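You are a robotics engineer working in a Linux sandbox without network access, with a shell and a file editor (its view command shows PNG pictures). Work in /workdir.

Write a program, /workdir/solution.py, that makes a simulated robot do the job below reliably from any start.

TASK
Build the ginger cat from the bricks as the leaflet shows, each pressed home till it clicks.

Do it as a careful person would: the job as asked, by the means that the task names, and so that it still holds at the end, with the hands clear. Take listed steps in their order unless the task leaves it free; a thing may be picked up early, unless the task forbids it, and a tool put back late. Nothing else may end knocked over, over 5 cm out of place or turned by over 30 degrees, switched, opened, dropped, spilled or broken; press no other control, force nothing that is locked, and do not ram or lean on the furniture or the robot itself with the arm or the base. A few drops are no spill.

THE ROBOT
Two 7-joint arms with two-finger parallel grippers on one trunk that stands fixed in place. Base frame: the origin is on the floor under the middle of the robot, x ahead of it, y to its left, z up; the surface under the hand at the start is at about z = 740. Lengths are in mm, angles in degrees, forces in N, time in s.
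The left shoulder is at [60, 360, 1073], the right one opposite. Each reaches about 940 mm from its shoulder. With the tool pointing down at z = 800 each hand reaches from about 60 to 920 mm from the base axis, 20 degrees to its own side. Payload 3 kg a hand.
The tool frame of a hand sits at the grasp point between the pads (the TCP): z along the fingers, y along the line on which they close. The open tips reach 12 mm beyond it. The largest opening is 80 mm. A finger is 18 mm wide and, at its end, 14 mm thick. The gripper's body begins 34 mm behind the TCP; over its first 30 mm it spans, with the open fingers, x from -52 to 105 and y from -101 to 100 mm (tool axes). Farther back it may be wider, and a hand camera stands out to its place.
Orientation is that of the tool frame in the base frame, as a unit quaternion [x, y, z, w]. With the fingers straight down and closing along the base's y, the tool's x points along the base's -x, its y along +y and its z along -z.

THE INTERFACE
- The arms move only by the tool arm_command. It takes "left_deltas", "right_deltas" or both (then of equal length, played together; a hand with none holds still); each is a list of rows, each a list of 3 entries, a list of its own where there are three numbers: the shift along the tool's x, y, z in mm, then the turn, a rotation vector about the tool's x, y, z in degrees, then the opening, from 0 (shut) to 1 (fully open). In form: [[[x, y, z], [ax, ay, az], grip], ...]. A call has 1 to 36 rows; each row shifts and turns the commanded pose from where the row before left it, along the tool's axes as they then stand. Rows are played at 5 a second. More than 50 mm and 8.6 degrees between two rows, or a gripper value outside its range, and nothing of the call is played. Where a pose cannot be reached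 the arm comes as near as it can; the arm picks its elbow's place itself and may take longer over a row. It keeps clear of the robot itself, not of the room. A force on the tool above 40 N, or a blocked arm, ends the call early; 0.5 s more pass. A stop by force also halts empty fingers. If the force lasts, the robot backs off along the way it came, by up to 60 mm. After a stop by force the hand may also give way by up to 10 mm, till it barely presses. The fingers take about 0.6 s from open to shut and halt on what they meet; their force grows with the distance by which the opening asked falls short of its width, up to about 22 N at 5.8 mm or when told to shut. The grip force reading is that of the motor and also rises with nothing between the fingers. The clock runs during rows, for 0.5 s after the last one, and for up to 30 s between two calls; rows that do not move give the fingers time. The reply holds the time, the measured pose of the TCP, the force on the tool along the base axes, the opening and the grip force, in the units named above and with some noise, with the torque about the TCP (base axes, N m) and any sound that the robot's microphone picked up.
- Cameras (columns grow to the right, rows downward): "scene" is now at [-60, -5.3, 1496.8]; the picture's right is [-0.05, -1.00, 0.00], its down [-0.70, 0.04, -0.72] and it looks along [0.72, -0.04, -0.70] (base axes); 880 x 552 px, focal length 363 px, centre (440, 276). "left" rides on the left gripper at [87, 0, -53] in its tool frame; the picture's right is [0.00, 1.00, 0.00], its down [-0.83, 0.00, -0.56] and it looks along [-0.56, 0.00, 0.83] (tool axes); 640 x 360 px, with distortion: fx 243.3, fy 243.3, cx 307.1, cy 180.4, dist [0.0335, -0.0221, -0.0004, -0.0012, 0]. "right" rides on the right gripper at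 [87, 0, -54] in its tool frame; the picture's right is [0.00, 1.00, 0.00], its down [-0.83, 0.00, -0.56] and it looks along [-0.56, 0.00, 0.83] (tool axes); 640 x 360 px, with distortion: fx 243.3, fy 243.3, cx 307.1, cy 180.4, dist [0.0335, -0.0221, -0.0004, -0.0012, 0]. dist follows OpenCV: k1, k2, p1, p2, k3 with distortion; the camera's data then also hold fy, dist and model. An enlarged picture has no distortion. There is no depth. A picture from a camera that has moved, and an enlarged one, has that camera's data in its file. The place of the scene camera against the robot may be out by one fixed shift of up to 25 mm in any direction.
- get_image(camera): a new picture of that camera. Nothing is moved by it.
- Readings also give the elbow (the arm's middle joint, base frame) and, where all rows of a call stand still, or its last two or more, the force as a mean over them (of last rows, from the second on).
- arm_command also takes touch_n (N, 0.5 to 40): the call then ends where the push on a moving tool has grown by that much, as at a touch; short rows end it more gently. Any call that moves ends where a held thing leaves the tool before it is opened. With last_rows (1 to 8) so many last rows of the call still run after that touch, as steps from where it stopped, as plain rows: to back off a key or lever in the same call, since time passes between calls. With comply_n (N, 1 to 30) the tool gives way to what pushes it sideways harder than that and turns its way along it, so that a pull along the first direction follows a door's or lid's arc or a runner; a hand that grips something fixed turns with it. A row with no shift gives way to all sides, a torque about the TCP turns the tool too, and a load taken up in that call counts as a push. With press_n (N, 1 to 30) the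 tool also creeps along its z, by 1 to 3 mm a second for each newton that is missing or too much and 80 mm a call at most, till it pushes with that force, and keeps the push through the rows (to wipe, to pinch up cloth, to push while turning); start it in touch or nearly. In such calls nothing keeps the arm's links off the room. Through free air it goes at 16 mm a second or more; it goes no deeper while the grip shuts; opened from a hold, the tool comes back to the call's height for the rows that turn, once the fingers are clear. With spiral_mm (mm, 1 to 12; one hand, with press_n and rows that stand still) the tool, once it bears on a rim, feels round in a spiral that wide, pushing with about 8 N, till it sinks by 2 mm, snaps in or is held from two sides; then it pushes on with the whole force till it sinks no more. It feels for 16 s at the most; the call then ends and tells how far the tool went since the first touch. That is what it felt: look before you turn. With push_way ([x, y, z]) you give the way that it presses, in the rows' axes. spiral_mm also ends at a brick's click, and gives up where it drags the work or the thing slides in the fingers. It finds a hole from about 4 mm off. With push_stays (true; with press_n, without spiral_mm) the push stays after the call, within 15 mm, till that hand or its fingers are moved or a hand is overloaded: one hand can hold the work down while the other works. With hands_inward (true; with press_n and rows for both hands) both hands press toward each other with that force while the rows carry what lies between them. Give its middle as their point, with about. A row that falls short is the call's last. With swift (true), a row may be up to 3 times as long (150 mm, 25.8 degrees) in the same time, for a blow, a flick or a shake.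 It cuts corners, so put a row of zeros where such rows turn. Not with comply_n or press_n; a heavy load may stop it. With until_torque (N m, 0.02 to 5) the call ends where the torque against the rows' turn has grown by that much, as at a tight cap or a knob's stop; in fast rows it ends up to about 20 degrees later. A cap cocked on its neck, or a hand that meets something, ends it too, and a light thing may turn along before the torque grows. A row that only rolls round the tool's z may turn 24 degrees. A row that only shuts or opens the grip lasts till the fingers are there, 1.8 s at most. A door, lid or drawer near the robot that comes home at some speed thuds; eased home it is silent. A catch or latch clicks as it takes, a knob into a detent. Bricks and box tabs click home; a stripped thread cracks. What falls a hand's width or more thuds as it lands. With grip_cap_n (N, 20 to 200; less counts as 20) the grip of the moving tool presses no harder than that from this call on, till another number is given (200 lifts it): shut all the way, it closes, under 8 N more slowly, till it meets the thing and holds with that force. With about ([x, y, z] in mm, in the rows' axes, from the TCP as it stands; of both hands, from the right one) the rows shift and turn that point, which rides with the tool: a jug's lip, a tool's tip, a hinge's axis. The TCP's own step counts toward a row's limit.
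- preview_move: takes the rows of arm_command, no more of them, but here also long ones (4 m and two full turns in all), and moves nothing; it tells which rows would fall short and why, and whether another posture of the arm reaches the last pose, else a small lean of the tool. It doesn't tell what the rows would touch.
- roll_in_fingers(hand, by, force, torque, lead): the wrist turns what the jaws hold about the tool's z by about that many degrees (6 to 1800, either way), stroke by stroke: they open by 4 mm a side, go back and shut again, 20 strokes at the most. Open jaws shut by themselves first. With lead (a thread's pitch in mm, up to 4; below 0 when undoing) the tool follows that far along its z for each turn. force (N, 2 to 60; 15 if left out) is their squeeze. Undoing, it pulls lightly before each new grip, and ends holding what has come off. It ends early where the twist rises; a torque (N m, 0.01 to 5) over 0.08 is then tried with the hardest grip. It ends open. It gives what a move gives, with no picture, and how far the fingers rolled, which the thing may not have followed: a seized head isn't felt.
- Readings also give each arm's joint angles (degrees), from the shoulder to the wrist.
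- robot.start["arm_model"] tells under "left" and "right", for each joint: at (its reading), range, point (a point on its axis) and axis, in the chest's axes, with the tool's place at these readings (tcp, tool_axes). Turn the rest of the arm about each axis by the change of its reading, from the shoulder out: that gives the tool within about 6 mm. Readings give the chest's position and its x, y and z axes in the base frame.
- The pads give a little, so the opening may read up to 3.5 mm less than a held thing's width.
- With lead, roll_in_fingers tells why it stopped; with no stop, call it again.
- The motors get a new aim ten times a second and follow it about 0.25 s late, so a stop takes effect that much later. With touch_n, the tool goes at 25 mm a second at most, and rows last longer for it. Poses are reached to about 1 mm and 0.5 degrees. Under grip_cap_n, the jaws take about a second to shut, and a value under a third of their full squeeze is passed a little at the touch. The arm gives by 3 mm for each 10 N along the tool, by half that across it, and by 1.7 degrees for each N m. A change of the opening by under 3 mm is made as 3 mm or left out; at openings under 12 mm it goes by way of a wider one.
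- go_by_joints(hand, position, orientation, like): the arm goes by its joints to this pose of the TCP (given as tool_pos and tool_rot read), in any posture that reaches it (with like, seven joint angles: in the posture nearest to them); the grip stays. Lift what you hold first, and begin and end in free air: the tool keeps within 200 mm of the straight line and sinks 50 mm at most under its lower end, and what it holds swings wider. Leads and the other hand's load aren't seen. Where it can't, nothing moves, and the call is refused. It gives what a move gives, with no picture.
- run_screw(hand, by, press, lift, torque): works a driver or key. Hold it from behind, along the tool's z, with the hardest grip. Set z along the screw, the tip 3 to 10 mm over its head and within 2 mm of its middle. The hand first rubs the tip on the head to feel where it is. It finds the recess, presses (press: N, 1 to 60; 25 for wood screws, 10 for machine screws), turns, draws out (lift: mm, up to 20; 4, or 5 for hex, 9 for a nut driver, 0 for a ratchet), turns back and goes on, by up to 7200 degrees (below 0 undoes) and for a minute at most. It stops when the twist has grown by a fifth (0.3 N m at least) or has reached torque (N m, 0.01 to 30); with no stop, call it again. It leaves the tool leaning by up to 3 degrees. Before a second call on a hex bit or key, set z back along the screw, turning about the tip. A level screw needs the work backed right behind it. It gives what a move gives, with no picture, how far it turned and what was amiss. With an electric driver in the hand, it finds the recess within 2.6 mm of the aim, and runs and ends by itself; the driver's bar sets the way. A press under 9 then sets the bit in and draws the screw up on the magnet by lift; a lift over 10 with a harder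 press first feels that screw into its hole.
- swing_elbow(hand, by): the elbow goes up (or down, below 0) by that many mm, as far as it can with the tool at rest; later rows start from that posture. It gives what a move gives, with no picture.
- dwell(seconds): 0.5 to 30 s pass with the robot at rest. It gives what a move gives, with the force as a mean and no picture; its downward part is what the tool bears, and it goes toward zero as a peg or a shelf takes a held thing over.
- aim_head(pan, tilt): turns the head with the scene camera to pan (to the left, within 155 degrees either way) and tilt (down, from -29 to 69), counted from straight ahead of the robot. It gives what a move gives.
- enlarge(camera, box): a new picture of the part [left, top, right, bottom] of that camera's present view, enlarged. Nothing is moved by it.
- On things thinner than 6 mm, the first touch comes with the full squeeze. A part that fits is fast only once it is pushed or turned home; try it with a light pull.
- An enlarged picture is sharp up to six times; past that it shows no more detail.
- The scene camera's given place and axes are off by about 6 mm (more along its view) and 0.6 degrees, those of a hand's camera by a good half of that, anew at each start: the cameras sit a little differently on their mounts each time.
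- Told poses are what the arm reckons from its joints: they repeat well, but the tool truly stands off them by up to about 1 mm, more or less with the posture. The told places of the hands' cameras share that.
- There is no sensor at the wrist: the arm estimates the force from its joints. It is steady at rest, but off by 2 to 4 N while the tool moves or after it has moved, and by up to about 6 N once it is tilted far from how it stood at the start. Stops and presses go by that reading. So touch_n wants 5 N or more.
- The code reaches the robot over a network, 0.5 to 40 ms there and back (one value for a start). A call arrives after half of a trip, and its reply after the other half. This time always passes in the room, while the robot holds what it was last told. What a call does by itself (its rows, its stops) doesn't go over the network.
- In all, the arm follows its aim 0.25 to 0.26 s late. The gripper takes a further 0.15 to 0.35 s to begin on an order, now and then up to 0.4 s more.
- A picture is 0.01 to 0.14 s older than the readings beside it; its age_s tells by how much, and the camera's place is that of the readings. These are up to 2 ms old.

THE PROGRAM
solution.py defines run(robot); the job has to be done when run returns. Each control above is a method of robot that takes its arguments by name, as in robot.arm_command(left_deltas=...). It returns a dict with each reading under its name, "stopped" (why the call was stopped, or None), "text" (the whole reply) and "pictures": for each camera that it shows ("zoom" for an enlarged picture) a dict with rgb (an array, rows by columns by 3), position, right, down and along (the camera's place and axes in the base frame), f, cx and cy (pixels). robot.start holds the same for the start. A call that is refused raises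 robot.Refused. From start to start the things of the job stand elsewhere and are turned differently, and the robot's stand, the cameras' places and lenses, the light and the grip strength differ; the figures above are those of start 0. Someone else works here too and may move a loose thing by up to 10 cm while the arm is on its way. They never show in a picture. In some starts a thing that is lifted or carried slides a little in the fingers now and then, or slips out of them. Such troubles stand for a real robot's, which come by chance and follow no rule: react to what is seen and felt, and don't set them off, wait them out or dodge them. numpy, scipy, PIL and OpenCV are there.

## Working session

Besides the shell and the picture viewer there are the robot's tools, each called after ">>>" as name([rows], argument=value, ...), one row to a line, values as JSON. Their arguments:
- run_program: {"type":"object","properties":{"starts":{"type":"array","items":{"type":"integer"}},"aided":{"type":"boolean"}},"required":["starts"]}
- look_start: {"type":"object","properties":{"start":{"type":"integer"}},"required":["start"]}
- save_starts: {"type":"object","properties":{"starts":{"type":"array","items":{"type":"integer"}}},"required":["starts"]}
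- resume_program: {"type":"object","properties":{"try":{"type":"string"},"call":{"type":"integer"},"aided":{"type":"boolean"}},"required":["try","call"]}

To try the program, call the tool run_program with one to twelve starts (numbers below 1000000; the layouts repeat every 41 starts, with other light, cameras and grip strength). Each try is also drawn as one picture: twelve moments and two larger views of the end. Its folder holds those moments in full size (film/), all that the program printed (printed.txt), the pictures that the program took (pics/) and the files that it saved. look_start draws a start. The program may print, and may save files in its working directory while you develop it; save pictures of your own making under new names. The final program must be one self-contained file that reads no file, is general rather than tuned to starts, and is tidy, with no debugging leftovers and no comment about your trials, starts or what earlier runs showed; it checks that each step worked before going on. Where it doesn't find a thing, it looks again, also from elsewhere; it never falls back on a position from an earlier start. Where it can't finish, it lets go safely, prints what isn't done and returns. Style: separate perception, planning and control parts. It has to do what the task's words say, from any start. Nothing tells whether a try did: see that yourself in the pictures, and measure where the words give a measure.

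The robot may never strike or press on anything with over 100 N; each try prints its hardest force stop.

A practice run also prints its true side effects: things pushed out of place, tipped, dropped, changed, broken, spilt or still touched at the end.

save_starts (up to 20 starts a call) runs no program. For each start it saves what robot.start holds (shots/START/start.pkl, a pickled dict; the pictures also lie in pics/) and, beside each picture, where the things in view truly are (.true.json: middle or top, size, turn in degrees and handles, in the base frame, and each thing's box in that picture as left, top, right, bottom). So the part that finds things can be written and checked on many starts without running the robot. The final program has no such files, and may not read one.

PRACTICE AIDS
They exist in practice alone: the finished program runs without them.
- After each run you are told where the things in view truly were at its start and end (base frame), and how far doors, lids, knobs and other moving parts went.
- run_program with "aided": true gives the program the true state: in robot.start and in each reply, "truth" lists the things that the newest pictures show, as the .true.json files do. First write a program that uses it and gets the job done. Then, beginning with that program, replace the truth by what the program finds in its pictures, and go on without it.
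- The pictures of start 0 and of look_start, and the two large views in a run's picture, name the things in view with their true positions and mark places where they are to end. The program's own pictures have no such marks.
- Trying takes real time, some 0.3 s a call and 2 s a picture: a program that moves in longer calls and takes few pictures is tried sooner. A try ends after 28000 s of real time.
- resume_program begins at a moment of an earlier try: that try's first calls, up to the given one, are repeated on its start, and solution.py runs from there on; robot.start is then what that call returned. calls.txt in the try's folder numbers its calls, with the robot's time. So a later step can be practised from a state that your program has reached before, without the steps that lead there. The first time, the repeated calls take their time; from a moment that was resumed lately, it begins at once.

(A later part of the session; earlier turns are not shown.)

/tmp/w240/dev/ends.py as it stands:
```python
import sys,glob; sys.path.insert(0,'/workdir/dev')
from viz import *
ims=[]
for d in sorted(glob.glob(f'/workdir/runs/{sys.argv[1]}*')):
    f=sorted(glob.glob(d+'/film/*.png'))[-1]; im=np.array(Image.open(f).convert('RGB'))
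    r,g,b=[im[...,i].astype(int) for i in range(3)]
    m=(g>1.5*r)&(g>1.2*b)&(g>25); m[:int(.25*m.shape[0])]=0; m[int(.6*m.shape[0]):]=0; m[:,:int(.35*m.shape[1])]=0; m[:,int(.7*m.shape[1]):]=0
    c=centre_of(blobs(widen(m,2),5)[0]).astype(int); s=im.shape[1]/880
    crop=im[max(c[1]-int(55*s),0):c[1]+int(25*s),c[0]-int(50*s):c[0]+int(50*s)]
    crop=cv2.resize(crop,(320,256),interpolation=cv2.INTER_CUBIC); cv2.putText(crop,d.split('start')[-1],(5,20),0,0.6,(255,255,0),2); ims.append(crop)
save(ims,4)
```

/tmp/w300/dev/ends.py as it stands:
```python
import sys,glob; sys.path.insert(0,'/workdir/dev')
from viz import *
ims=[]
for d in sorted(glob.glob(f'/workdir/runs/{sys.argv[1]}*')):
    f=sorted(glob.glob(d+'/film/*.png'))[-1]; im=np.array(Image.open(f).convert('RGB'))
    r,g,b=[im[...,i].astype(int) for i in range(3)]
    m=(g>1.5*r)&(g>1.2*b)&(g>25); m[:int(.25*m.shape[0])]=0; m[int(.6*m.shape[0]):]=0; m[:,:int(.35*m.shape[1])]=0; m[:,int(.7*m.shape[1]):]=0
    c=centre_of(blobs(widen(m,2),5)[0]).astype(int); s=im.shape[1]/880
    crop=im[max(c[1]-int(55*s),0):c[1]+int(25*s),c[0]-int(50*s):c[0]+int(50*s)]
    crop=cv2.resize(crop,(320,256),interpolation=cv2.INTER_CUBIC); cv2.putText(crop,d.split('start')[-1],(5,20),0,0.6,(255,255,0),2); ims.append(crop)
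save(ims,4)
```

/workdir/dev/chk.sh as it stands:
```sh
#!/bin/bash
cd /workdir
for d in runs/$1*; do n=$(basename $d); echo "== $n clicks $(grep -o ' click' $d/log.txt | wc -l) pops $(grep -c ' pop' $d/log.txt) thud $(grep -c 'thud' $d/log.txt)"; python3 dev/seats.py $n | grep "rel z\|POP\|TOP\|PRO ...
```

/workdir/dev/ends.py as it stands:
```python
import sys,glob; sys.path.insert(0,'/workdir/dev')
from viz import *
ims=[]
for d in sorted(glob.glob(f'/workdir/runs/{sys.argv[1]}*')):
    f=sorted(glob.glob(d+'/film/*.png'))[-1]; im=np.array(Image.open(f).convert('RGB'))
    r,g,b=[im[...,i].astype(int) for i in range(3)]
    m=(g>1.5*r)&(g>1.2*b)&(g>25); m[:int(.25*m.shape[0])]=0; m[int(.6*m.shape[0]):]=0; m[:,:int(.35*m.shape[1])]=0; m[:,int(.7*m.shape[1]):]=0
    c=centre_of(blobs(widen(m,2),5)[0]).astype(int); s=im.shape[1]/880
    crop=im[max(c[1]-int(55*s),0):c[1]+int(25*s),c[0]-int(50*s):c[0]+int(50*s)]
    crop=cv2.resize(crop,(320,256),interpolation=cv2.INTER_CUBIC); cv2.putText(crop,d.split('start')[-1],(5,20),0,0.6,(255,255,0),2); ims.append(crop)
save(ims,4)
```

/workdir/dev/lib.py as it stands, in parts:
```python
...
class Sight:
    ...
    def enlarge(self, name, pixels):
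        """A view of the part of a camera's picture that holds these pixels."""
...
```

>>> run_program(starts=[8,57,83,67,52,51])

```text
start 8: the program ran to its end; ended at 1037 s after 539 calls; force stops 0; side effects: none; picture: runs/036_start8/film.png
truly, at the start (base frame, mm): green base plate middle [758.0, -73.0, 745.0], turned -63.0 degrees; white two-by-two brick middle [714.0, -268.0, 752.0], turned 55.0 degrees; white two-by-two brick middle [776.0, -383.0, 752.0], turned -119.0 degrees; orange two-by-two brick middle [726.0, -453.0, 752.0], turned -102.0 degrees; orange two-by-two brick middle [896.0, 88.0, 752.0], turned -71.0 degrees; orange two-by-six brick middle [859.0, -338.0, 752.0], turned 66.0 degrees; orange two-by-three brick middle [623.0, 13.0, 752.0], turned -124.0 degrees; brown two-by-two brick middle [864.0, -228.0, 752.0], turned -98.0 degrees; white two-by-two brick middle [592.0, -340.0, 752.0], turned 100.0 degrees; orange two-by-two building tile middle [650.0, -369.0, 743.0], turned 96.0 degrees; red two-by-two building plate middle [784.0, -315.0, 745.0], turned -102.0 degrees; brown one-by-two brick middle [610.0, -226.0, 752.0], turned -114.0 degrees; white two-by-four brick middle [840.0, 214.0, 752.0], turned -88.0 degrees; orange one-by-two brick middle [679.0, 61.0, 752.0], turned -96.0 degrees; orange two-by-two brick middle [828.0, 64.0, 752.0], turned 112.0 degrees; green one-by-two brick middle [700.0, 124.0, 752.0], turned -80.0 degrees
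truly, at the end (base frame, mm): green base plate middle [746.0, -68.0, 745.0], turned -62.0 degrees; white two-by-two brick middle [731.0, -40.0, 758.0], turned 118.0 degrees; white two-by-two brick middle [761.0, -96.0, 758.0], turned -62.0 degrees; orange two-by-two brick middle [761.0, -96.0, 777.0], turned -62.0 degrees; orange two-by-two brick middle [731.0, -40.0, 777.0], turned 28.0 degrees; orange two-by-six brick middle [746.0, -68.0, 796.0], turned 118.0 degrees; orange two-by-three brick middle [727.0, -33.0, 816.0], turned -62.0 degrees; brown two-by-two brick middle [746.0, -68.0, 816.0], turned -62.0 degrees; white two-by-two brick middle [761.0, -96.0, 816.0], turned 118.0 degrees; orange two-by-two building tile middle [738.0, -54.0, 826.0], turned 118.0 degrees; red two-by-two building plate middle [761.0, -97.0, 828.0], turned -62.0 degrees; brown one-by-two brick middle [719.0, -19.0, 835.0], turned 28.0 degrees; white two-by-four brick middle [761.0, -97.0, 841.0], turned -62.0 degrees; orange one-by-two brick middle [719.0, -19.0, 854.0], turned 28.0 degrees; orange two-by-two brick middle [761.0, -96.0, 861.0], turned -151.0 degrees; green one-by-two brick middle [750.0, -75.0, 860.0], turned 28.0 degrees
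The cat is built.

start 57: the program ran to its end; ended at 971 s after 509 calls; force stops 0; side effects: none; picture: runs/036_start57/film.png
truly, at the start (base frame, mm): green base plate middle [738.0, -102.0, 745.0], turned -122.0 degrees; white two-by-two brick middle [738.0, -259.0, 752.0], turned 89.0 degrees; white two-by-two brick middle [801.0, -357.0, 752.0], turned -66.0 degrees; orange two-by-two brick middle [592.0, -350.0, 752.0], turned -68.0 degrees; orange two-by-two brick middle [873.0, 39.0, 752.0], turned -69.0 degrees; orange two-by-six brick middle [875.0, -305.0, 752.0], turned 106.0 degrees; orange two-by-three brick middle [801.0, 35.0, 752.0], turned -77.0 degrees; brown two-by-two brick middle [797.0, -284.0, 752.0], turned -96.0 degrees; white two-by-two brick middle [667.0, -321.0, 752.0], turned 96.0 degrees; orange two-by-two building tile middle [690.0, -380.0, 743.0], turned 117.0 degrees; red two-by-two building plate middle [605.0, -235.0, 745.0], turned -99.0 degrees; brown one-by-two brick middle [612.0, -296.0, 752.0], turned -84.0 degrees; white two-by-four brick middle [723.0, 183.0, 752.0], turned -78.0 degrees; orange one-by-two brick middle [585.0, 74.0, 752.0], turned -61.0 degrees; orange two-by-two brick middle [811.0, 156.0, 752.0], turned 95.0 degrees; green one-by-two brick middle [739.0, 80.0, 752.0], turned -91.0 degrees
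truly, at the end (base frame, mm): green base plate middle [725.0, -98.0, 745.0], turned -123.0 degrees; white two-by-two brick middle [742.0, -71.0, 758.0], turned 57.0 degrees; white two-by-two brick middle [707.0, -125.0, 816.0], turned -33.0 degrees; orange two-by-two brick middle [707.0, -124.0, 777.0], turned -33.0 degrees; orange two-by-two brick middle [742.0, -71.0, 777.0], turned -33.0 degrees; orange two-by-six brick middle [725.0, -98.0, 797.0], turned 57.0 degrees; orange two-by-three brick middle [747.0, -64.0, 816.0], turned -123.0 degrees; brown two-by-two brick middle [725.0, -98.0, 816.0], turned -123.0 degrees; white two-by-two brick middle [707.0, -124.0, 758.0], turned 57.0 degrees; orange two-by-two building tile middle [734.0, -84.0, 826.0], turned 147.0 degrees; red two-by-two building plate middle [707.0, -125.0, 829.0], turned -123.0 degrees; brown one-by-two brick middle [755.0, -51.0, 835.0], turned -33.0 degrees; white two-by-four brick middle [707.0, -125.0, 841.0], turned -123.0 degrees; orange one-by-two brick middle [755.0, -51.0, 854.0], turned -33.0 degrees; orange two-by-two brick middle [707.0, -125.0, 861.0], turned 57.0 degrees; green one-by-two brick middle [720.0, -105.0, 861.0], turned -33.0 degrees
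The cat is built.

start 83: the program ran to its end; ended at 896 s after 476 calls; force stops 0; side effects: none; picture: runs/036_start83/film.png
truly, at the start (base frame, mm): green base plate middle [727.0, -72.0, 745.0], turned -84.0 degrees; white two-by-two brick middle [602.0, -150.0, 752.0], turned 79.0 degrees; white two-by-two brick middle [790.0, -394.0, 752.0], turned -112.0 degrees; orange two-by-two brick middle [599.0, -467.0, 752.0], turned -97.0 degrees; orange two-by-two brick middle [794.0, 60.0, 752.0], turned -111.0 degrees; orange two-by-six brick middle [870.0, -353.0, 752.0], turned 97.0 degrees; orange two-by-three brick middle [710.0, 67.0, 752.0], turned -66.0 degrees; brown two-by-two brick middle [870.0, -186.0, 752.0], turned -64.0 degrees; white two-by-two brick middle [583.0, -212.0, 752.0], turned 90.0 degrees; orange two-by-two building tile middle [616.0, -311.0, 743.0], turned 84.0 degrees; red two-by-two building plate middle [739.0, -251.0, 745.0], turned -104.0 degrees; brown one-by-two brick middle [661.0, -232.0, 752.0], turned -80.0 degrees; white two-by-four brick middle [728.0, 172.0, 752.0], turned -71.0 degrees; orange one-by-two brick middle [608.0, -54.0, 752.0], turned -64.0 degrees; orange two-by-two brick middle [850.0, 30.0, 752.0], turned 72.0 degrees; green one-by-two brick middle [628.0, 86.0, 752.0], turned -82.0 degrees
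truly, at the end (base frame, mm): green base plate middle [714.0, -71.0, 745.0], turned -83.0 degrees; white two-by-two brick middle [710.0, -39.0, 758.0], turned 97.0 degrees; white two-by-two brick middle [719.0, -103.0, 816.0], turned -82.0 degrees; orange two-by-two brick middle [718.0, -103.0, 777.0], turned -83.0 degrees; orange two-by-two brick middle [719.0, -103.0, 861.0], turned 8.0 degrees; orange two-by-six brick middle [714.0, -71.0, 797.0], turned 97.0 degrees; orange two-by-three brick middle [709.0, -31.0, 816.0], turned 97.0 degrees; brown two-by-two brick middle [714.0, -71.0, 816.0], turned 8.0 degrees; white two-by-two brick middle [718.0, -103.0, 758.0], turned 97.0 degrees; orange two-by-two building tile middle [712.0, -55.0, 827.0], turned 97.0 degrees; red two-by-two building plate middle [719.0, -103.0, 829.0], turned -82.0 degrees; brown one-by-two brick middle [707.0, -15.0, 835.0], turned 8.0 degrees; white two-by-four brick middle [719.0, -103.0, 841.0], turned -82.0 degrees; orange one-by-two brick middle [707.0, -15.0, 854.0], turned 8.0 degrees; orange two-by-two brick middle [710.0, -39.0, 777.0], turned 97.0 degrees; green one-by-two brick middle [716.0, -79.0, 861.0], turned 8.0 degrees
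The cat is built.

start 67: the program ran to its end; ended at 913 s after 487 calls; force stops 0; side effects: none; picture: runs/036_start67/film.png
truly, at the start (base frame, mm): green base plate middle [721.0, -100.0, 745.0], turned -102.0 degrees; white two-by-two brick middle [729.0, -237.0, 752.0], turned 84.0 degrees; white two-by-two brick middle [784.0, -345.0, 752.0], turned -78.0 degrees; orange two-by-two brick middle [616.0, -477.0, 752.0], turned -57.0 degrees; orange two-by-two brick middle [882.0, 114.0, 752.0], turned -93.0 degrees; orange two-by-six brick middle [898.0, -276.0, 752.0], turned 63.0 degrees; orange two-by-three brick middle [862.0, 44.0, 752.0], turned -57.0 degrees; brown two-by-two brick middle [814.0, -280.0, 752.0], turned -51.0 degrees; white two-by-two brick middle [609.0, -305.0, 752.0], turned 81.0 degrees; orange two-by-two building tile middle [636.0, -354.0, 743.0], turned 92.0 degrees; red two-by-two building plate middle [689.0, -317.0, 745.0], turned -68.0 degrees; brown one-by-two brick middle [602.0, -252.0, 752.0], turned -85.0 degrees; white two-by-four brick middle [602.0, 61.0, 752.0], turned -92.0 degrees; orange one-by-two brick middle [691.0, 95.0, 752.0], turned -71.0 degrees; orange two-by-two brick middle [723.0, 209.0, 752.0], turned 117.0 degrees; green one-by-two brick middle [628.0, 130.0, 752.0], turned -73.0 degrees
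truly, at the end (base frame, mm): green base plate middle [702.0, -101.0, 745.0], turned -100.0 degrees; white two-by-two brick middle [707.0, -69.0, 758.0], turned 80.0 degrees; white two-by-two brick middle [697.0, -133.0, 816.0], turned -100.0 degrees; orange two-by-two brick middle [696.0, -133.0, 777.0], turned -10.0 degrees; orange two-by-two brick middle [707.0, -69.0, 777.0], turned -100.0 degrees; orange two-by-six brick middle [702.0, -101.0, 797.0], turned 80.0 degrees; orange two-by-three brick middle [709.0, -62.0, 816.0], turned 80.0 degrees; brown two-by-two brick middle [702.0, -101.0, 816.0], turned -10.0 degrees; white two-by-two brick middle [696.0, -133.0, 758.0], turned 80.0 degrees; orange two-by-two building tile middle [705.0, -85.0, 827.0], turned 80.0 degrees; red two-by-two building plate middle [697.0, -133.0, 829.0], turned -10.0 degrees; brown one-by-two brick middle [712.0, -46.0, 835.0], turned -10.0 degrees; white two-by-four brick middle [697.0, -133.0, 841.0], turned -100.0 degrees; orange one-by-two brick middle [712.0, -46.0, 854.0], turned -10.0 degrees; orange two-by-two brick middle [697.0, -133.0, 861.0], turned 170.0 degrees; green one-by-two brick middle [701.0, -109.0, 861.0], turned -10.0 degrees
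The cat is built.

start 52: the program ran to its end; ended at 950 s after 500 calls; force stops 0; side effects: none; picture: runs/036_start52/film.png
truly, at the start (base frame, mm): green base plate middle [718.0, -129.0, 745.0], turned -75.0 degrees; white two-by-two brick middle [729.0, -266.0, 752.0], turned 81.0 degrees; white two-by-two brick middle [750.0, -388.0, 752.0], turned -110.0 degrees; orange two-by-two brick middle [703.0, -457.0, 752.0], turned -111.0 degrees; orange two-by-two brick middle [898.0, 91.0, 752.0], turned -116.0 degrees; orange two-by-six brick middle [898.0, -242.0, 752.0], turned 60.0 degrees; orange two-by-three brick middle [839.0, 85.0, 752.0], turned -79.0 degrees; brown two-by-two brick middle [802.0, -258.0, 752.0], turned -103.0 degrees; white two-by-two brick middle [616.0, -324.0, 752.0], turned 57.0 degrees; orange two-by-two building tile middle [668.0, -397.0, 743.0], turned 97.0 degrees; red two-by-two building plate middle [733.0, -334.0, 745.0], turned -101.0 degrees; brown one-by-two brick middle [619.0, -256.0, 752.0], turned -83.0 degrees; white two-by-four brick middle [718.0, 175.0, 752.0], turned -94.0 degrees; orange one-by-two brick middle [714.0, 96.0, 752.0], turned -58.0 degrees; orange two-by-two brick middle [773.0, 40.0, 752.0], turned 98.0 degrees; green one-by-two brick middle [649.0, 127.0, 752.0], turned -123.0 degrees
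truly, at the end (base frame, mm): green base plate middle [695.0, -129.0, 745.0], turned -74.0 degrees; white two-by-two brick middle [686.0, -98.0, 758.0], turned 106.0 degrees; white two-by-two brick middle [704.0, -160.0, 816.0], turned -74.0 degrees; orange two-by-two brick middle [704.0, -160.0, 777.0], turned -74.0 degrees; orange two-by-two brick middle [686.0, -98.0, 777.0], turned 16.0 degrees; orange two-by-six brick middle [695.0, -129.0, 797.0], turned 106.0 degrees; orange two-by-three brick middle [684.0, -91.0, 816.0], turned 106.0 degrees; brown two-by-two brick middle [695.0, -129.0, 816.0], turned -74.0 degrees; white two-by-two brick middle [704.0, -160.0, 758.0], turned 106.0 degrees; orange two-by-two building tile middle [690.0, -114.0, 827.0], turned 106.0 degrees; red two-by-two building plate middle [704.0, -160.0, 829.0], turned -74.0 degrees; brown one-by-two brick middle [680.0, -75.0, 835.0], turned 16.0 degrees; white two-by-four brick middle [704.0, -160.0, 841.0], turned -74.0 degrees; orange one-by-two brick middle [680.0, -75.0, 854.0], turned 16.0 degrees; orange two-by-two brick middle [704.0, -160.0, 861.0], turned -164.0 degrees; green one-by-two brick middle [710.0, -183.0, 860.0], turned -164.0 degrees
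The cat is built.

start 51: the program ran to its end; ended at 929 s after 480 calls; force stops 0; side effects: none; picture: runs/036_start51/film.png
truly, at the start (base frame, mm): green base plate middle [696.0, -99.0, 745.0], turned -56.0 degrees; white two-by-two brick middle [731.0, -271.0, 752.0], turned 98.0 degrees; white two-by-two brick middle [722.0, -409.0, 752.0], turned -83.0 degrees; orange two-by-two brick middle [644.0, -491.0, 752.0], turned -70.0 degrees; orange two-by-two brick middle [744.0, 89.0, 752.0], turned -104.0 degrees; orange two-by-six brick middle [856.0, -272.0, 752.0], turned 89.0 degrees; orange two-by-three brick middle [852.0, -1.0, 752.0], turned -96.0 degrees; brown two-by-two brick middle [783.0, -255.0, 752.0], turned -95.0 degrees; white two-by-two brick middle [592.0, -290.0, 752.0], turned 128.0 degrees; orange two-by-two building tile middle [673.0, -326.0, 743.0], turned 108.0 degrees; red two-by-two building plate middle [818.0, -367.0, 745.0], turned -100.0 degrees; brown one-by-two brick middle [683.0, -250.0, 752.0], turned -102.0 degrees; white two-by-four brick middle [709.0, 184.0, 752.0], turned -108.0 degrees; orange one-by-two brick middle [632.0, 47.0, 752.0], turned -104.0 degrees; orange two-by-two brick middle [829.0, 94.0, 752.0], turned 97.0 degrees; green one-by-two brick middle [698.0, 83.0, 752.0], turned -103.0 degrees
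truly, at the end (base frame, mm): green base plate middle [682.0, -95.0, 745.0], turned -53.0 degrees; white two-by-two brick middle [663.0, -70.0, 758.0], turned -143.0 degrees; white two-by-two brick middle [701.0, -121.0, 816.0], turned -53.0 degrees; orange two-by-two brick middle [663.0, -70.0, 777.0], turned 37.0 degrees; orange two-by-two brick middle [701.0, -121.0, 777.0], turned -53.0 degrees; orange two-by-six brick middle [682.0, -95.0, 797.0], turned 127.0 degrees; orange two-by-three brick middle [658.0, -63.0, 816.0], turned -53.0 degrees; brown two-by-two brick middle [682.0, -95.0, 816.0], turned -53.0 degrees; white two-by-two brick middle [701.0, -121.0, 758.0], turned -143.0 degrees; orange two-by-two building tile middle [672.0, -82.0, 826.0], turned -143.0 degrees; red two-by-two building plate middle [701.0, -121.0, 829.0], turned -53.0 degrees; brown one-by-two brick middle [648.0, -50.0, 835.0], turned -143.0 degrees; white two-by-four brick middle [701.0, -121.0, 841.0], turned -53.0 degrees; orange one-by-two brick middle [648.0, -50.0, 854.0], turned 37.0 degrees; orange two-by-two brick middle [701.0, -121.0, 861.0], turned 127.0 degrees; green one-by-two brick middle [687.0, -102.0, 861.0], turned 37.0 degrees
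The cat is built.
```

```bash
cd /workdir; dev/chk.sh 036; grep -E "\] push <" runs/036*/log.txt | sed -E 's/ +/ /g; s/([0-9][0-9])\.[0-9]*/\1/g; s/\[ /[/g' | cut -c1-220; python3 dev/ends.py 036
```

```text
== 036_start51 clicks 20 pops 0 thud 0
== 036_start52 clicks 21 pops 1 thud 0
   step7 TOP
   step0 TOP
   step2 TOP
   step9 TOP
   step4 TOP
   step6 TOP
   step1 TOP
   step3 TOP
   step5 TOP
   step8 TOP
   step10 TOP
   step12 TOP 25@95.6 25@95.6 29@95.7 4@95.5
   step11 TOP
   step13 TOP
   step16 TOP 3@33.9 12@40.6* 12@40.6 12@40.6 4@40.4 (rel z 12.4) (rel z 12.56)
== 036_start57 clicks 20 pops 0 thud 0
== 036_start67 clicks 20 pops 0 thud 0
== 036_start8 clicks 20 pops 0 thud 0
[256] TROUBLE the left arm was stopped: stopped in row 5 (left hand): the held thing left the tool; the commanded pose i
[428] TROUBLE the white 1x2 brick is no longer there [620.18 270.09 740. ]
== 036_start83 clicks 20 pops 0 thud 0
   step5 rub 4@0.0 13@0.1 (rel z 4.89) 11@4.5* 20@4.6 
runs/036_start51/log.txt:[45] push <push <orange 2x6 brick [855 -271 740 88 -0. 0. ] 0.84> <grasp right [885 -271 766 178 -0.37 -15 ] open 0 cost 9.3> end [865 -271 766 178 -0.37 -15 ]>
runs/036_start57/log.txt:[32] push <push <orange 2x6 brick [875 -304 740 106 -0. 0. ] 0.78> <grasp right [903 -296 767 196 6.93 -24] open 0 cost 12> end [875 -304 767 196 6.93 -24]>
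runs/036_start57/log.txt:[45] push <push <orange 2x2 brick [872 38 740 20 0. 0. ] 0.87> <grasp left [873 38 775 -189 -5.39 -32] open 0 cost 17> end [855 85 775 -189 -5.39 -32]>
runs/036_start67/log.txt:[48] push <push <orange 2x3 brick [862 45 740 123 -0. -0. ] 0.79> <grasp left [887 74 767 -206 -14 -29] open 0 cost 40> end [861 57 767 -206 -14 -29]>
runs/036_start67/log.txt:[73] push <push <orange 2x6 brick [898 -276 740 63 -0. -0. ] 0.84> <grasp right [928 -291 767 183 1.84 -32] open 0 cost 24> end [902 -278 767 183 1.84 -32]>
runs/036_start67/log.txt:[83] push <push <orange 2x6 brick [879 -269 740 69 -0. -0. ] 0.81> <grasp right [903 -207 767 159 -11 -30] open 0 cost 23> end [885 -254 767 159 -11 -30]>
runs/036_start8/log.txt:[35] push <push <orange 2x2 brick [893 88 740 18 0. 0. ] 0.83> <grasp left [893 88 775 -191 -6.43 -32] open 0 cost 17> end [877 135 775 -191 -6.43 -32]>
runs/036_start83/log.txt:[111] push <push <orange 2x6 brick [869 -353 740 96 0. -0. ] 0.79> <grasp right [898 -349 766 6.54 1.71 -14 ] open 0 cost 9.3> end [868 -353 766 6.54 1.71 -14 ]>
```

View /tmp/m.png

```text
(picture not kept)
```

```bash
cd /workdir; grep -n " pop" runs/036_start52/log.txt | cut -c1-260; n=$(grep -n " pop" runs/036_start52/log.txt | head -1 | cut -d: -f1); sed -n "$((n-45)),$((n+22))p" runs/036_start52/log.txt | grep -v "  err" | sed -E 's/ +/ /g; s/ J \[.*//' | cut -c1-220; echo ======; n=$(grep -n " pop" runs/032_start26/log.txt | head -1 | cut -d: -f1); sed -n "$((n-45)),$((n+8))p" runs/032_start26/log.txt | grep -v "  err" | sed -E 's/ +/ /g; s/ J \[.*//' | cut -c1-220; grep -c " pop" runs/02[4-9]*/log.txt runs/03*/log.txt | grep -v ":0"
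```

```text
828:[397]    cmd l 3 t750 [803.7  253.1  753.6  -65.35   0.    -0.  ] F [-0.37, 1.26, 0.98] o 30.6 41.0   pop J [7, 62, 2, 68, -3, 50, -56]
[376] look_at_piece -> <white 1x2 brick [590.77 194.06 740. 6.39 0. -0. ] 0.88>
[376] add <add <white 1x2 brick [590.77 194.06 740. 6.39 0. -0. ] 0.88> <grasp right [590.77 194.06 758.9 6.39 0. -0. ] open 44 cost 1.3> end None>
[377] cmd r 3 t712 [590.5 193.9 794.8 6.65 0.13 -0.22] F [1.7, -0.5, 0.9] o 43.6 0.0
[378] cmd r 10 t715 [590.6 194.3 759.2 6.65 0.13 -0.22] F [2.5, -0.5, 2.6] o 43.6 0.1 {'touch_n': 9.0}
[379] cmd r 3 t716 [590.6 194.3 759.2 6.19 0.13 -0.22] F [2.28, -0.18, 2.4] o 30.8 41.3
[380] cmd r 17 t720 [614.8 -97.9 893.2 105.69 -0.16 -0.02] F [1.5, 0.1, -0.1] o 30.8 41.2
[381] read_hold slid [-0.86 -0.14 -0.84 0.09 -0.23 0.08] sup 0.78 shown 0.77
[381] seat hold [-0.86 0.14 19.74 -0.08 -0.23 -0.09] base moved [-0.03 -0.11 -0.25 -0.39 -0.18 -0.12] rel [ -0.09 -71.53 11.61 0.52 -0.28 0.24]
[382] cmd r 8 t723 [683.9 -78.6 893.3 105.27 -0.16 0.55] F [-0.7, -0.3, 1.0] o 30.8 40.7
[383] read_hold slid [ 0.8 0.33 0.61 0.01 -0.32 0.05] sup 0.74 shown 0.74
[383] seat hold [-0.06 -0.19 19.12 -0.13 -0.55 -0.1 ] base moved [-0.05 0.32 0.07 0.23 0.02 0.12] rel [ 0.56 0.69 12.8 -0.25 -0.46 -0.24]
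[383] seat step16 white 1x2 brick [-0.06 -0.19 19.12 -0.13 -0.55 -0.1 ]
[384] cmd r 28 t729 [681.9 -78.3 883.8 105.85 0.35 0.46] F [-0.4, 0.5, 4.8] o 30.8 40.5
[385] cmd r 5 t730 [681.9 -78. 881.2 105.85 0.53 0.32] F [1.49, 1.38, 6.78] o 30.8 41.3
[386] cmd r 4 t732 [682. -77.9 880.7 105.85 0.44 0.39] F [0.3, 0.96, 10.58] o 30.8 40.8 click
[387] cmd r 3 t733 [682.1 -77.9 880.7 105.85 0.44 0.39] F [-0.07, 0.89, 12.34] o 30.8 40.7
[388] cmd r 3 t734 [682.1 -77.9 880.8 105.85 0.44 0.39] F [2.0, 0.1, 2.9] o 30.8 41.1
[388] press -> 3.099999999999909
[389] cmd r 3 t736 [681.9 -76.9 880.8 105.85 0.44 0.39] F [1.53, -0.73, 2.1] o 43.8 0.0
[390] cmd r 5 t737 [681.9 -77.8 926.1 105.85 0.44 0.39] F [1.2, -0.1, 1.3] o 43.8 0.1
[391] stands_proud -> False
[391] CHECKPOINT advance 17
[392] cmd r 16 t741 [ 570.2 -519.9 979.8 0.11 -0.23 -0.23] F [0.9, -0.4, 0.1] o 43.8 0.1
[393] cmd l 12 t744 [803.8 253.8 822.9 -65.35 0. -0. ] F [0.1, 3.0, -0.6] o 44.0 0.2
[394] look_at_piece -> <orange 2x4 plate [804.03 252.7 740. 114.63 0. -0. ] 0.87>
[394] carry <carry <orange 2x4 plate [804.03 252.7 740. 114.63 0. -0. ] 0.87> <grasp left [804.03 252.7 753.6 -65.37 -0. -0. ] open 44 cost 3.2> end [658.54 126.61 753.9 -65.37 -0. -0. ]>
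[395] cmd l 3 t746 [803.8 252.6 789.5 -65.35 0. -0. ] F [0.6, 0.9, 0.4] o 44.0 0.1
[396] cmd l 10 t748 [803.7 253.1 753.6 -65.35 0. -0. ] F [-0.3, 1.4, 1.1] o 44.0 0.1 {'touch_n': 9.0}
[397] cmd l 3 t750 [803.7 253.1 753.6 -65.35 0. -0. ] F [-0.37, 1.26, 0.98] o 30.6 41.0 pop
[397] set_down <carry <orange 2x4 plate [804.03 252.7 740. 114.63 0. -0. ] 0.87> <grasp left [804.03 252.7 753.6 -65.37 -0. -0. ] open 44 cost 3.2> end [658.54 126.61 753.9 -65.37 -0. -0. ]>
[398] cmd l 15 t753 [658.6 126.7 786.8 -65.35 0. -0. ] F [-0.8, 1.1, 0.7] o 30.6 40.9
[399] cmd l 9 t756 [658.7 126.6 754.1 -65.35 0. -0. ] F [-0.3, 1.7, 1.5] o 30.6 40.4 {'touch_n': 6.0}
[400] cmd l 3 t757 [658.7 126.6 754.1 -65.35 0. -0. ] F [-0.37, 1.57, 1.47] o 43.6 0.1
[401] cmd l 6 t759 [658.6 126.7 804.4 -65.35 0. -0. ] F [-0.8, 2.4, -1.3] o 43.6 0.1
[401] mend
[401] press_on_top step7 orange 2x3 brick
[401] press_on_top step0 white 2x2 brick
[401] press_on_top step2 orange 2x2 brick
[401] press_on_top step9 orange 2x2 tile
[401] press_on_top step4 orange 2x6 brick
[401] press_on_top step6 brown 2x2 brick
[401] press_on_top step1 white 2x2 brick
[401] press_on_top step3 orange 2x2 brick
[401] press_on_top step5 white 2x2 brick
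[401] press_on_top step8 red 2x2 plate
[401] press_on_top step10 white 2x4 brick
======
[447] look_at_piece -> <white 1x2 brick [593.16 211.12 740. 1.23 0. -0. ] 0.83>
[447] add <add <white 1x2 brick [593.16 211.12 740. 1.23 0. -0. ] 0.83> <grasp right [593.16 211.12 758.9 1.23 -0. -0. ] open 44 cost 1.5> end None>
[448] cmd r 3 t957 [592.1 211.4 795.3 1.49 -0.12 0.11] F [0.5, 1.7, 0.5] o 42.8 0.0
[449] cmd r 10 t959 [593.1 210.7 759.3 1.49 -0.12 0.11] F [0.9, 1.0, 0.5] o 42.8 0.1 {'touch_n': 9.0}
[450] cmd r 3 t961 [593.1 210.7 759.4 1.49 -0.12 0.11] F [1.0, 0.87, 0.44] o 30.8 43.6
[451] cmd r 14 t964 [692.4 -38.5 892.8 74.89 -0.25 -0.05] F [1.2, 1.6, 0.5] o 30.8 44.1
[452] read_hold slid [-1.14 -0.57 -1.24 0.1 -0.36 0.05] sup 0.77 shown 0.89
[452] seat hold [-1.14 0.57 20.14 -0.05 -0.36 -0.1 ] base moved [ 0.01 0.02 0.23 -0.18 -0.03 0. ] rel [ -0.54 -70.77 10.97 0.34 -0.52 0.14]
[453] cmd r 8 t967 [760. -57.3 893.3 74.89 0.32 -0.04] F [0.1, 1.8, 0.2] o 30.8 43.9
[454] read_hold slid [ 1.36 0.18 0.83 0.02 -0.25 0.1 ] sup 0.77 shown 0.94
[454] seat hold [ 0.21 0.39 19.3 -0.15 -0.61 -0.12] base moved [ 0.13 -0.12 -0. 0.19 -0.04 -0. ] rel [ 0.99 0.1 12.51 0.02 -0.18 0.24]
[454] seat step16 white 1x2 brick [ 0.21 0.39 19.3 -0.15 -0.61 -0.12]
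[455] cmd r 28 t973 [759.1 -56.2 883.9 74.47 0.41 0.03] F [-0.3, 1.6, 4.1] o 30.8 43.9
[456] cmd r 5 t974 [759.2 -56.3 881.6 74.47 0.69 0.23] F [1.41, 2.16, 5.89] o 30.8 44.0
[457] cmd r 4 t976 [759.3 -56.3 881.3 74.47 0.66 0.07] F [-0.06, 1.39, 8.38] o 30.8 43.5 click
[458] cmd r 3 t977 [759.1 -56.3 881.3 74.47 0.64 -0.09] F [1.69, 1.92, 9.14] o 30.8 43.5
[459] cmd r 3 t978 [758.9 -56.4 881.3 74.47 0.64 -0.09] F [1.6, 1.6, 0.6] o 30.8 43.9
[459] press -> 2.6000000000000227
[460] cmd r 3 t980 [758.9 -56.4 881.3 74.47 0.64 -0.09] F [1.2, 1.26, 0.25] o 43.6 0.0
[461] cmd r 5 t981 [759. -56.1 926.5 74.47 0.64 -0.09] F [0.1, 1.8, -1.2] o 43.6 0.1
[462] stands_proud -> False
[462] CHECKPOINT advance 17
[463] swing_elbow right t982 [758.9, -56.1, 926.3] elbow [341.0, -278.0, 1216.9]
[464] cmd r 15 t986 [ 569. -521.3 979.2 -0.11 0.23 -0.11] F [-0.3, 1.3, 1.0] o 43.6 0.1
[465] cmd l 14 t989 [837.8 264.7 823.2 -88.38 0.08 -0.24] F [1.3, 1.3, 1.7] o 43.8 0.0
[466] look_at_piece -> <orange 2x4 plate [836.95 263.5 740. 91.86 0. -0. ] 0.85>
[466] carry <carry <orange 2x4 plate [836.95 263.5 740. 91.86 0. -0. ] 0.85> <grasp left [836.95 263.5 753.6 -88.14 -0. -0. ] open 44 cost 3.2> end [661.69 121.28 753.9 -88.14 -0. -0. ]>
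[467] cmd l 3 t991 [836.9 263.7 789.8 -88.22 0.08 -0.24] F [1.4, 1.3, 1.4] o 43.8 0.1
[468] cmd l 10 t993 [837.1 263.5 753.9 -88.22 0.08 -0.24] F [1.8, 0.3, 0.2] o 43.8 0.0 {'touch_n': 9.0}
[469] cmd l 3 t995 [837.2 263.4 753.5 -88.06 0.08 0.24] F [1.37, -0.3, 0.73] o 30.6 44.3 pop
[469] set_down <carry <orange 2x4 plate [836.95 263.5 740. 91.86 0. -0. ] 0.85> <grasp left [836.95 263.5 753.6 -88.14 -0. -0. ] open 44 cost 3.2> end [661.69 121.28 753.9 -88.14 -0. -0. ]>
[470] cmd l 12 t998 [661.8 120.6 785.9 -88.06 0.08 0.24] F [1.1, 0.0, 0.6] o 30.6 44.6
[471] cmd l 9 t1000 [661.9 121.7 754.3 -88.06 0.09 -0.24] F [0.8, -0.1, 1.6] o 30.6 44.1 {'touch_n': 6.0}
[472] cmd l 3 t1002 [661.9 121.7 754.3 -88.06 0.09 -0.24] F [0.89, -0.05, 1.72] o 43.6 0.1
runs/025_start5/log.txt:2
runs/025_start8/log.txt:2
runs/032_start26/log.txt:1
runs/036_start52/log.txt:1
```

```bash
cd /workdir; cp solution.py /tmp/dev_backup.py; cat > solution.py <<'E'
def run(robot):
    r = robot.enlarge(camera="scene", box=[300, 200, 500, 325]); print(list(r), r["text"][:900])
    r = robot.preview_move(right_deltas=[[[0,0,-5],[0,0,0],0.5]]); print(list(r), r["text"][:900])
    r = robot.arm_command(right_deltas=[[[0,0,-5],[0,0,0],0.5]]); print(list(r))
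E
sed -n 395,402p runs/036_start52/calls.txt | cut -c1-200
```

```text
395 745.7 s arm_command
396 748.3 s arm_command
397 749.8 s arm_command
398 753.4 s arm_command
399 755.7 s arm_command
400 757.3 s arm_command
401 759.0 s arm_command
402 762.2 s arm_command
```

>>> resume_program(try="035_start8", call=34)

```text
start 8: the program ran to its end; ended at 65 s after 3 calls; force stops 0; side effects: none; picture: runs/037_start8/film.png
truly, at the start (base frame, mm): green base plate middle [758.0, -73.0, 745.0], turned -63.0 degrees; white two-by-two brick middle [714.0, -268.0, 752.0], turned 55.0 degrees; white two-by-two brick middle [776.0, -383.0, 752.0], turned -119.0 degrees; orange two-by-two brick middle [726.0, -453.0, 752.0], turned -102.0 degrees; orange two-by-two brick middle [896.0, 88.0, 752.0], turned -71.0 degrees; orange two-by-six brick middle [859.0, -338.0, 752.0], turned 66.0 degrees; orange two-by-three brick middle [623.0, 13.0, 752.0], turned -124.0 degrees; brown two-by-two brick middle [864.0, -228.0, 752.0], turned -98.0 degrees; white two-by-two brick middle [592.0, -340.0, 752.0], turned 100.0 degrees; orange two-by-two building tile middle [650.0, -369.0, 743.0], turned 96.0 degrees; red two-by-two building plate middle [784.0, -315.0, 745.0], turned -102.0 degrees; brown one-by-two brick middle [610.0, -226.0, 752.0], turned -114.0 degrees; white two-by-four brick middle [840.0, 214.0, 752.0], turned -88.0 degrees; orange one-by-two brick middle [679.0, 61.0, 752.0], turned -96.0 degrees; orange two-by-two brick middle [828.0, 64.0, 752.0], turned 112.0 degrees; green one-by-two brick middle [700.0, 124.0, 752.0], turned -80.0 degrees
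truly, at the end (base frame, mm): green base plate middle [758.0, -73.0, 745.0], turned -63.0 degrees; white two-by-two brick middle [714.0, -268.0, 752.0], turned 55.0 degrees; orange two-by-two brick middle [896.0, 88.0, 752.0], turned -71.0 degrees; orange two-by-six brick middle [859.0, -338.0, 752.0], turned 66.0 degrees; orange two-by-three brick middle [623.0, 13.0, 752.0], turned -124.0 degrees; brown two-by-two brick middle [864.0, -228.0, 752.0], turned -98.0 degrees; white two-by-two brick middle [592.0, -340.0, 752.0], turned 100.0 degrees; orange two-by-two building tile middle [650.0, -369.0, 743.0], turned 96.0 degrees; red two-by-two building plate middle [784.0, -315.0, 745.0], turned -102.0 degrees; brown one-by-two brick middle [610.0, -226.0, 752.0], turned -114.0 degrees; white two-by-four brick middle [840.0, 214.0, 752.0], turned -88.0 degrees; orange one-by-two brick middle [679.0, 61.0, 752.0], turned -96.0 degrees; orange two-by-two brick middle [828.0, 64.0, 752.0], turned 112.0 degrees; green one-by-two brick middle [700.0, 124.0, 752.0], turned -80.0 degrees; green one-by-two brick middle [654.0, 209.0, 752.0], turned -60.0 degrees; white one-by-two brick middle [620.0, 269.0, 752.0], turned 65.0 degrees
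['stopped', 'text', '4.40 times; it has an f, cx and cy of its own', 'pictures'] 4.40 times; it has an f, cx and cy of its own
['stopped', 'text', 'every row is in reach', 'pictures'] every row is in reach
['stopped', 'text', 'clock', 'left_tool_pos', 'left_tool_rot', 'left_force', 'left_ft_torque', 'left_opening', 'left_grip_force', 'left_joint angles', 'left_elbow', 'right_tool_pos', 'right_tool_rot', 'right_force', 'right_ft_torque', 'right_opening', 'right_grip_force', 'right_joint angles', 'right_elbow', "right joints allow a turn about the tool's z of", 'chest position', 'chest axes', 'head pan, tilt', 'pictures']
```

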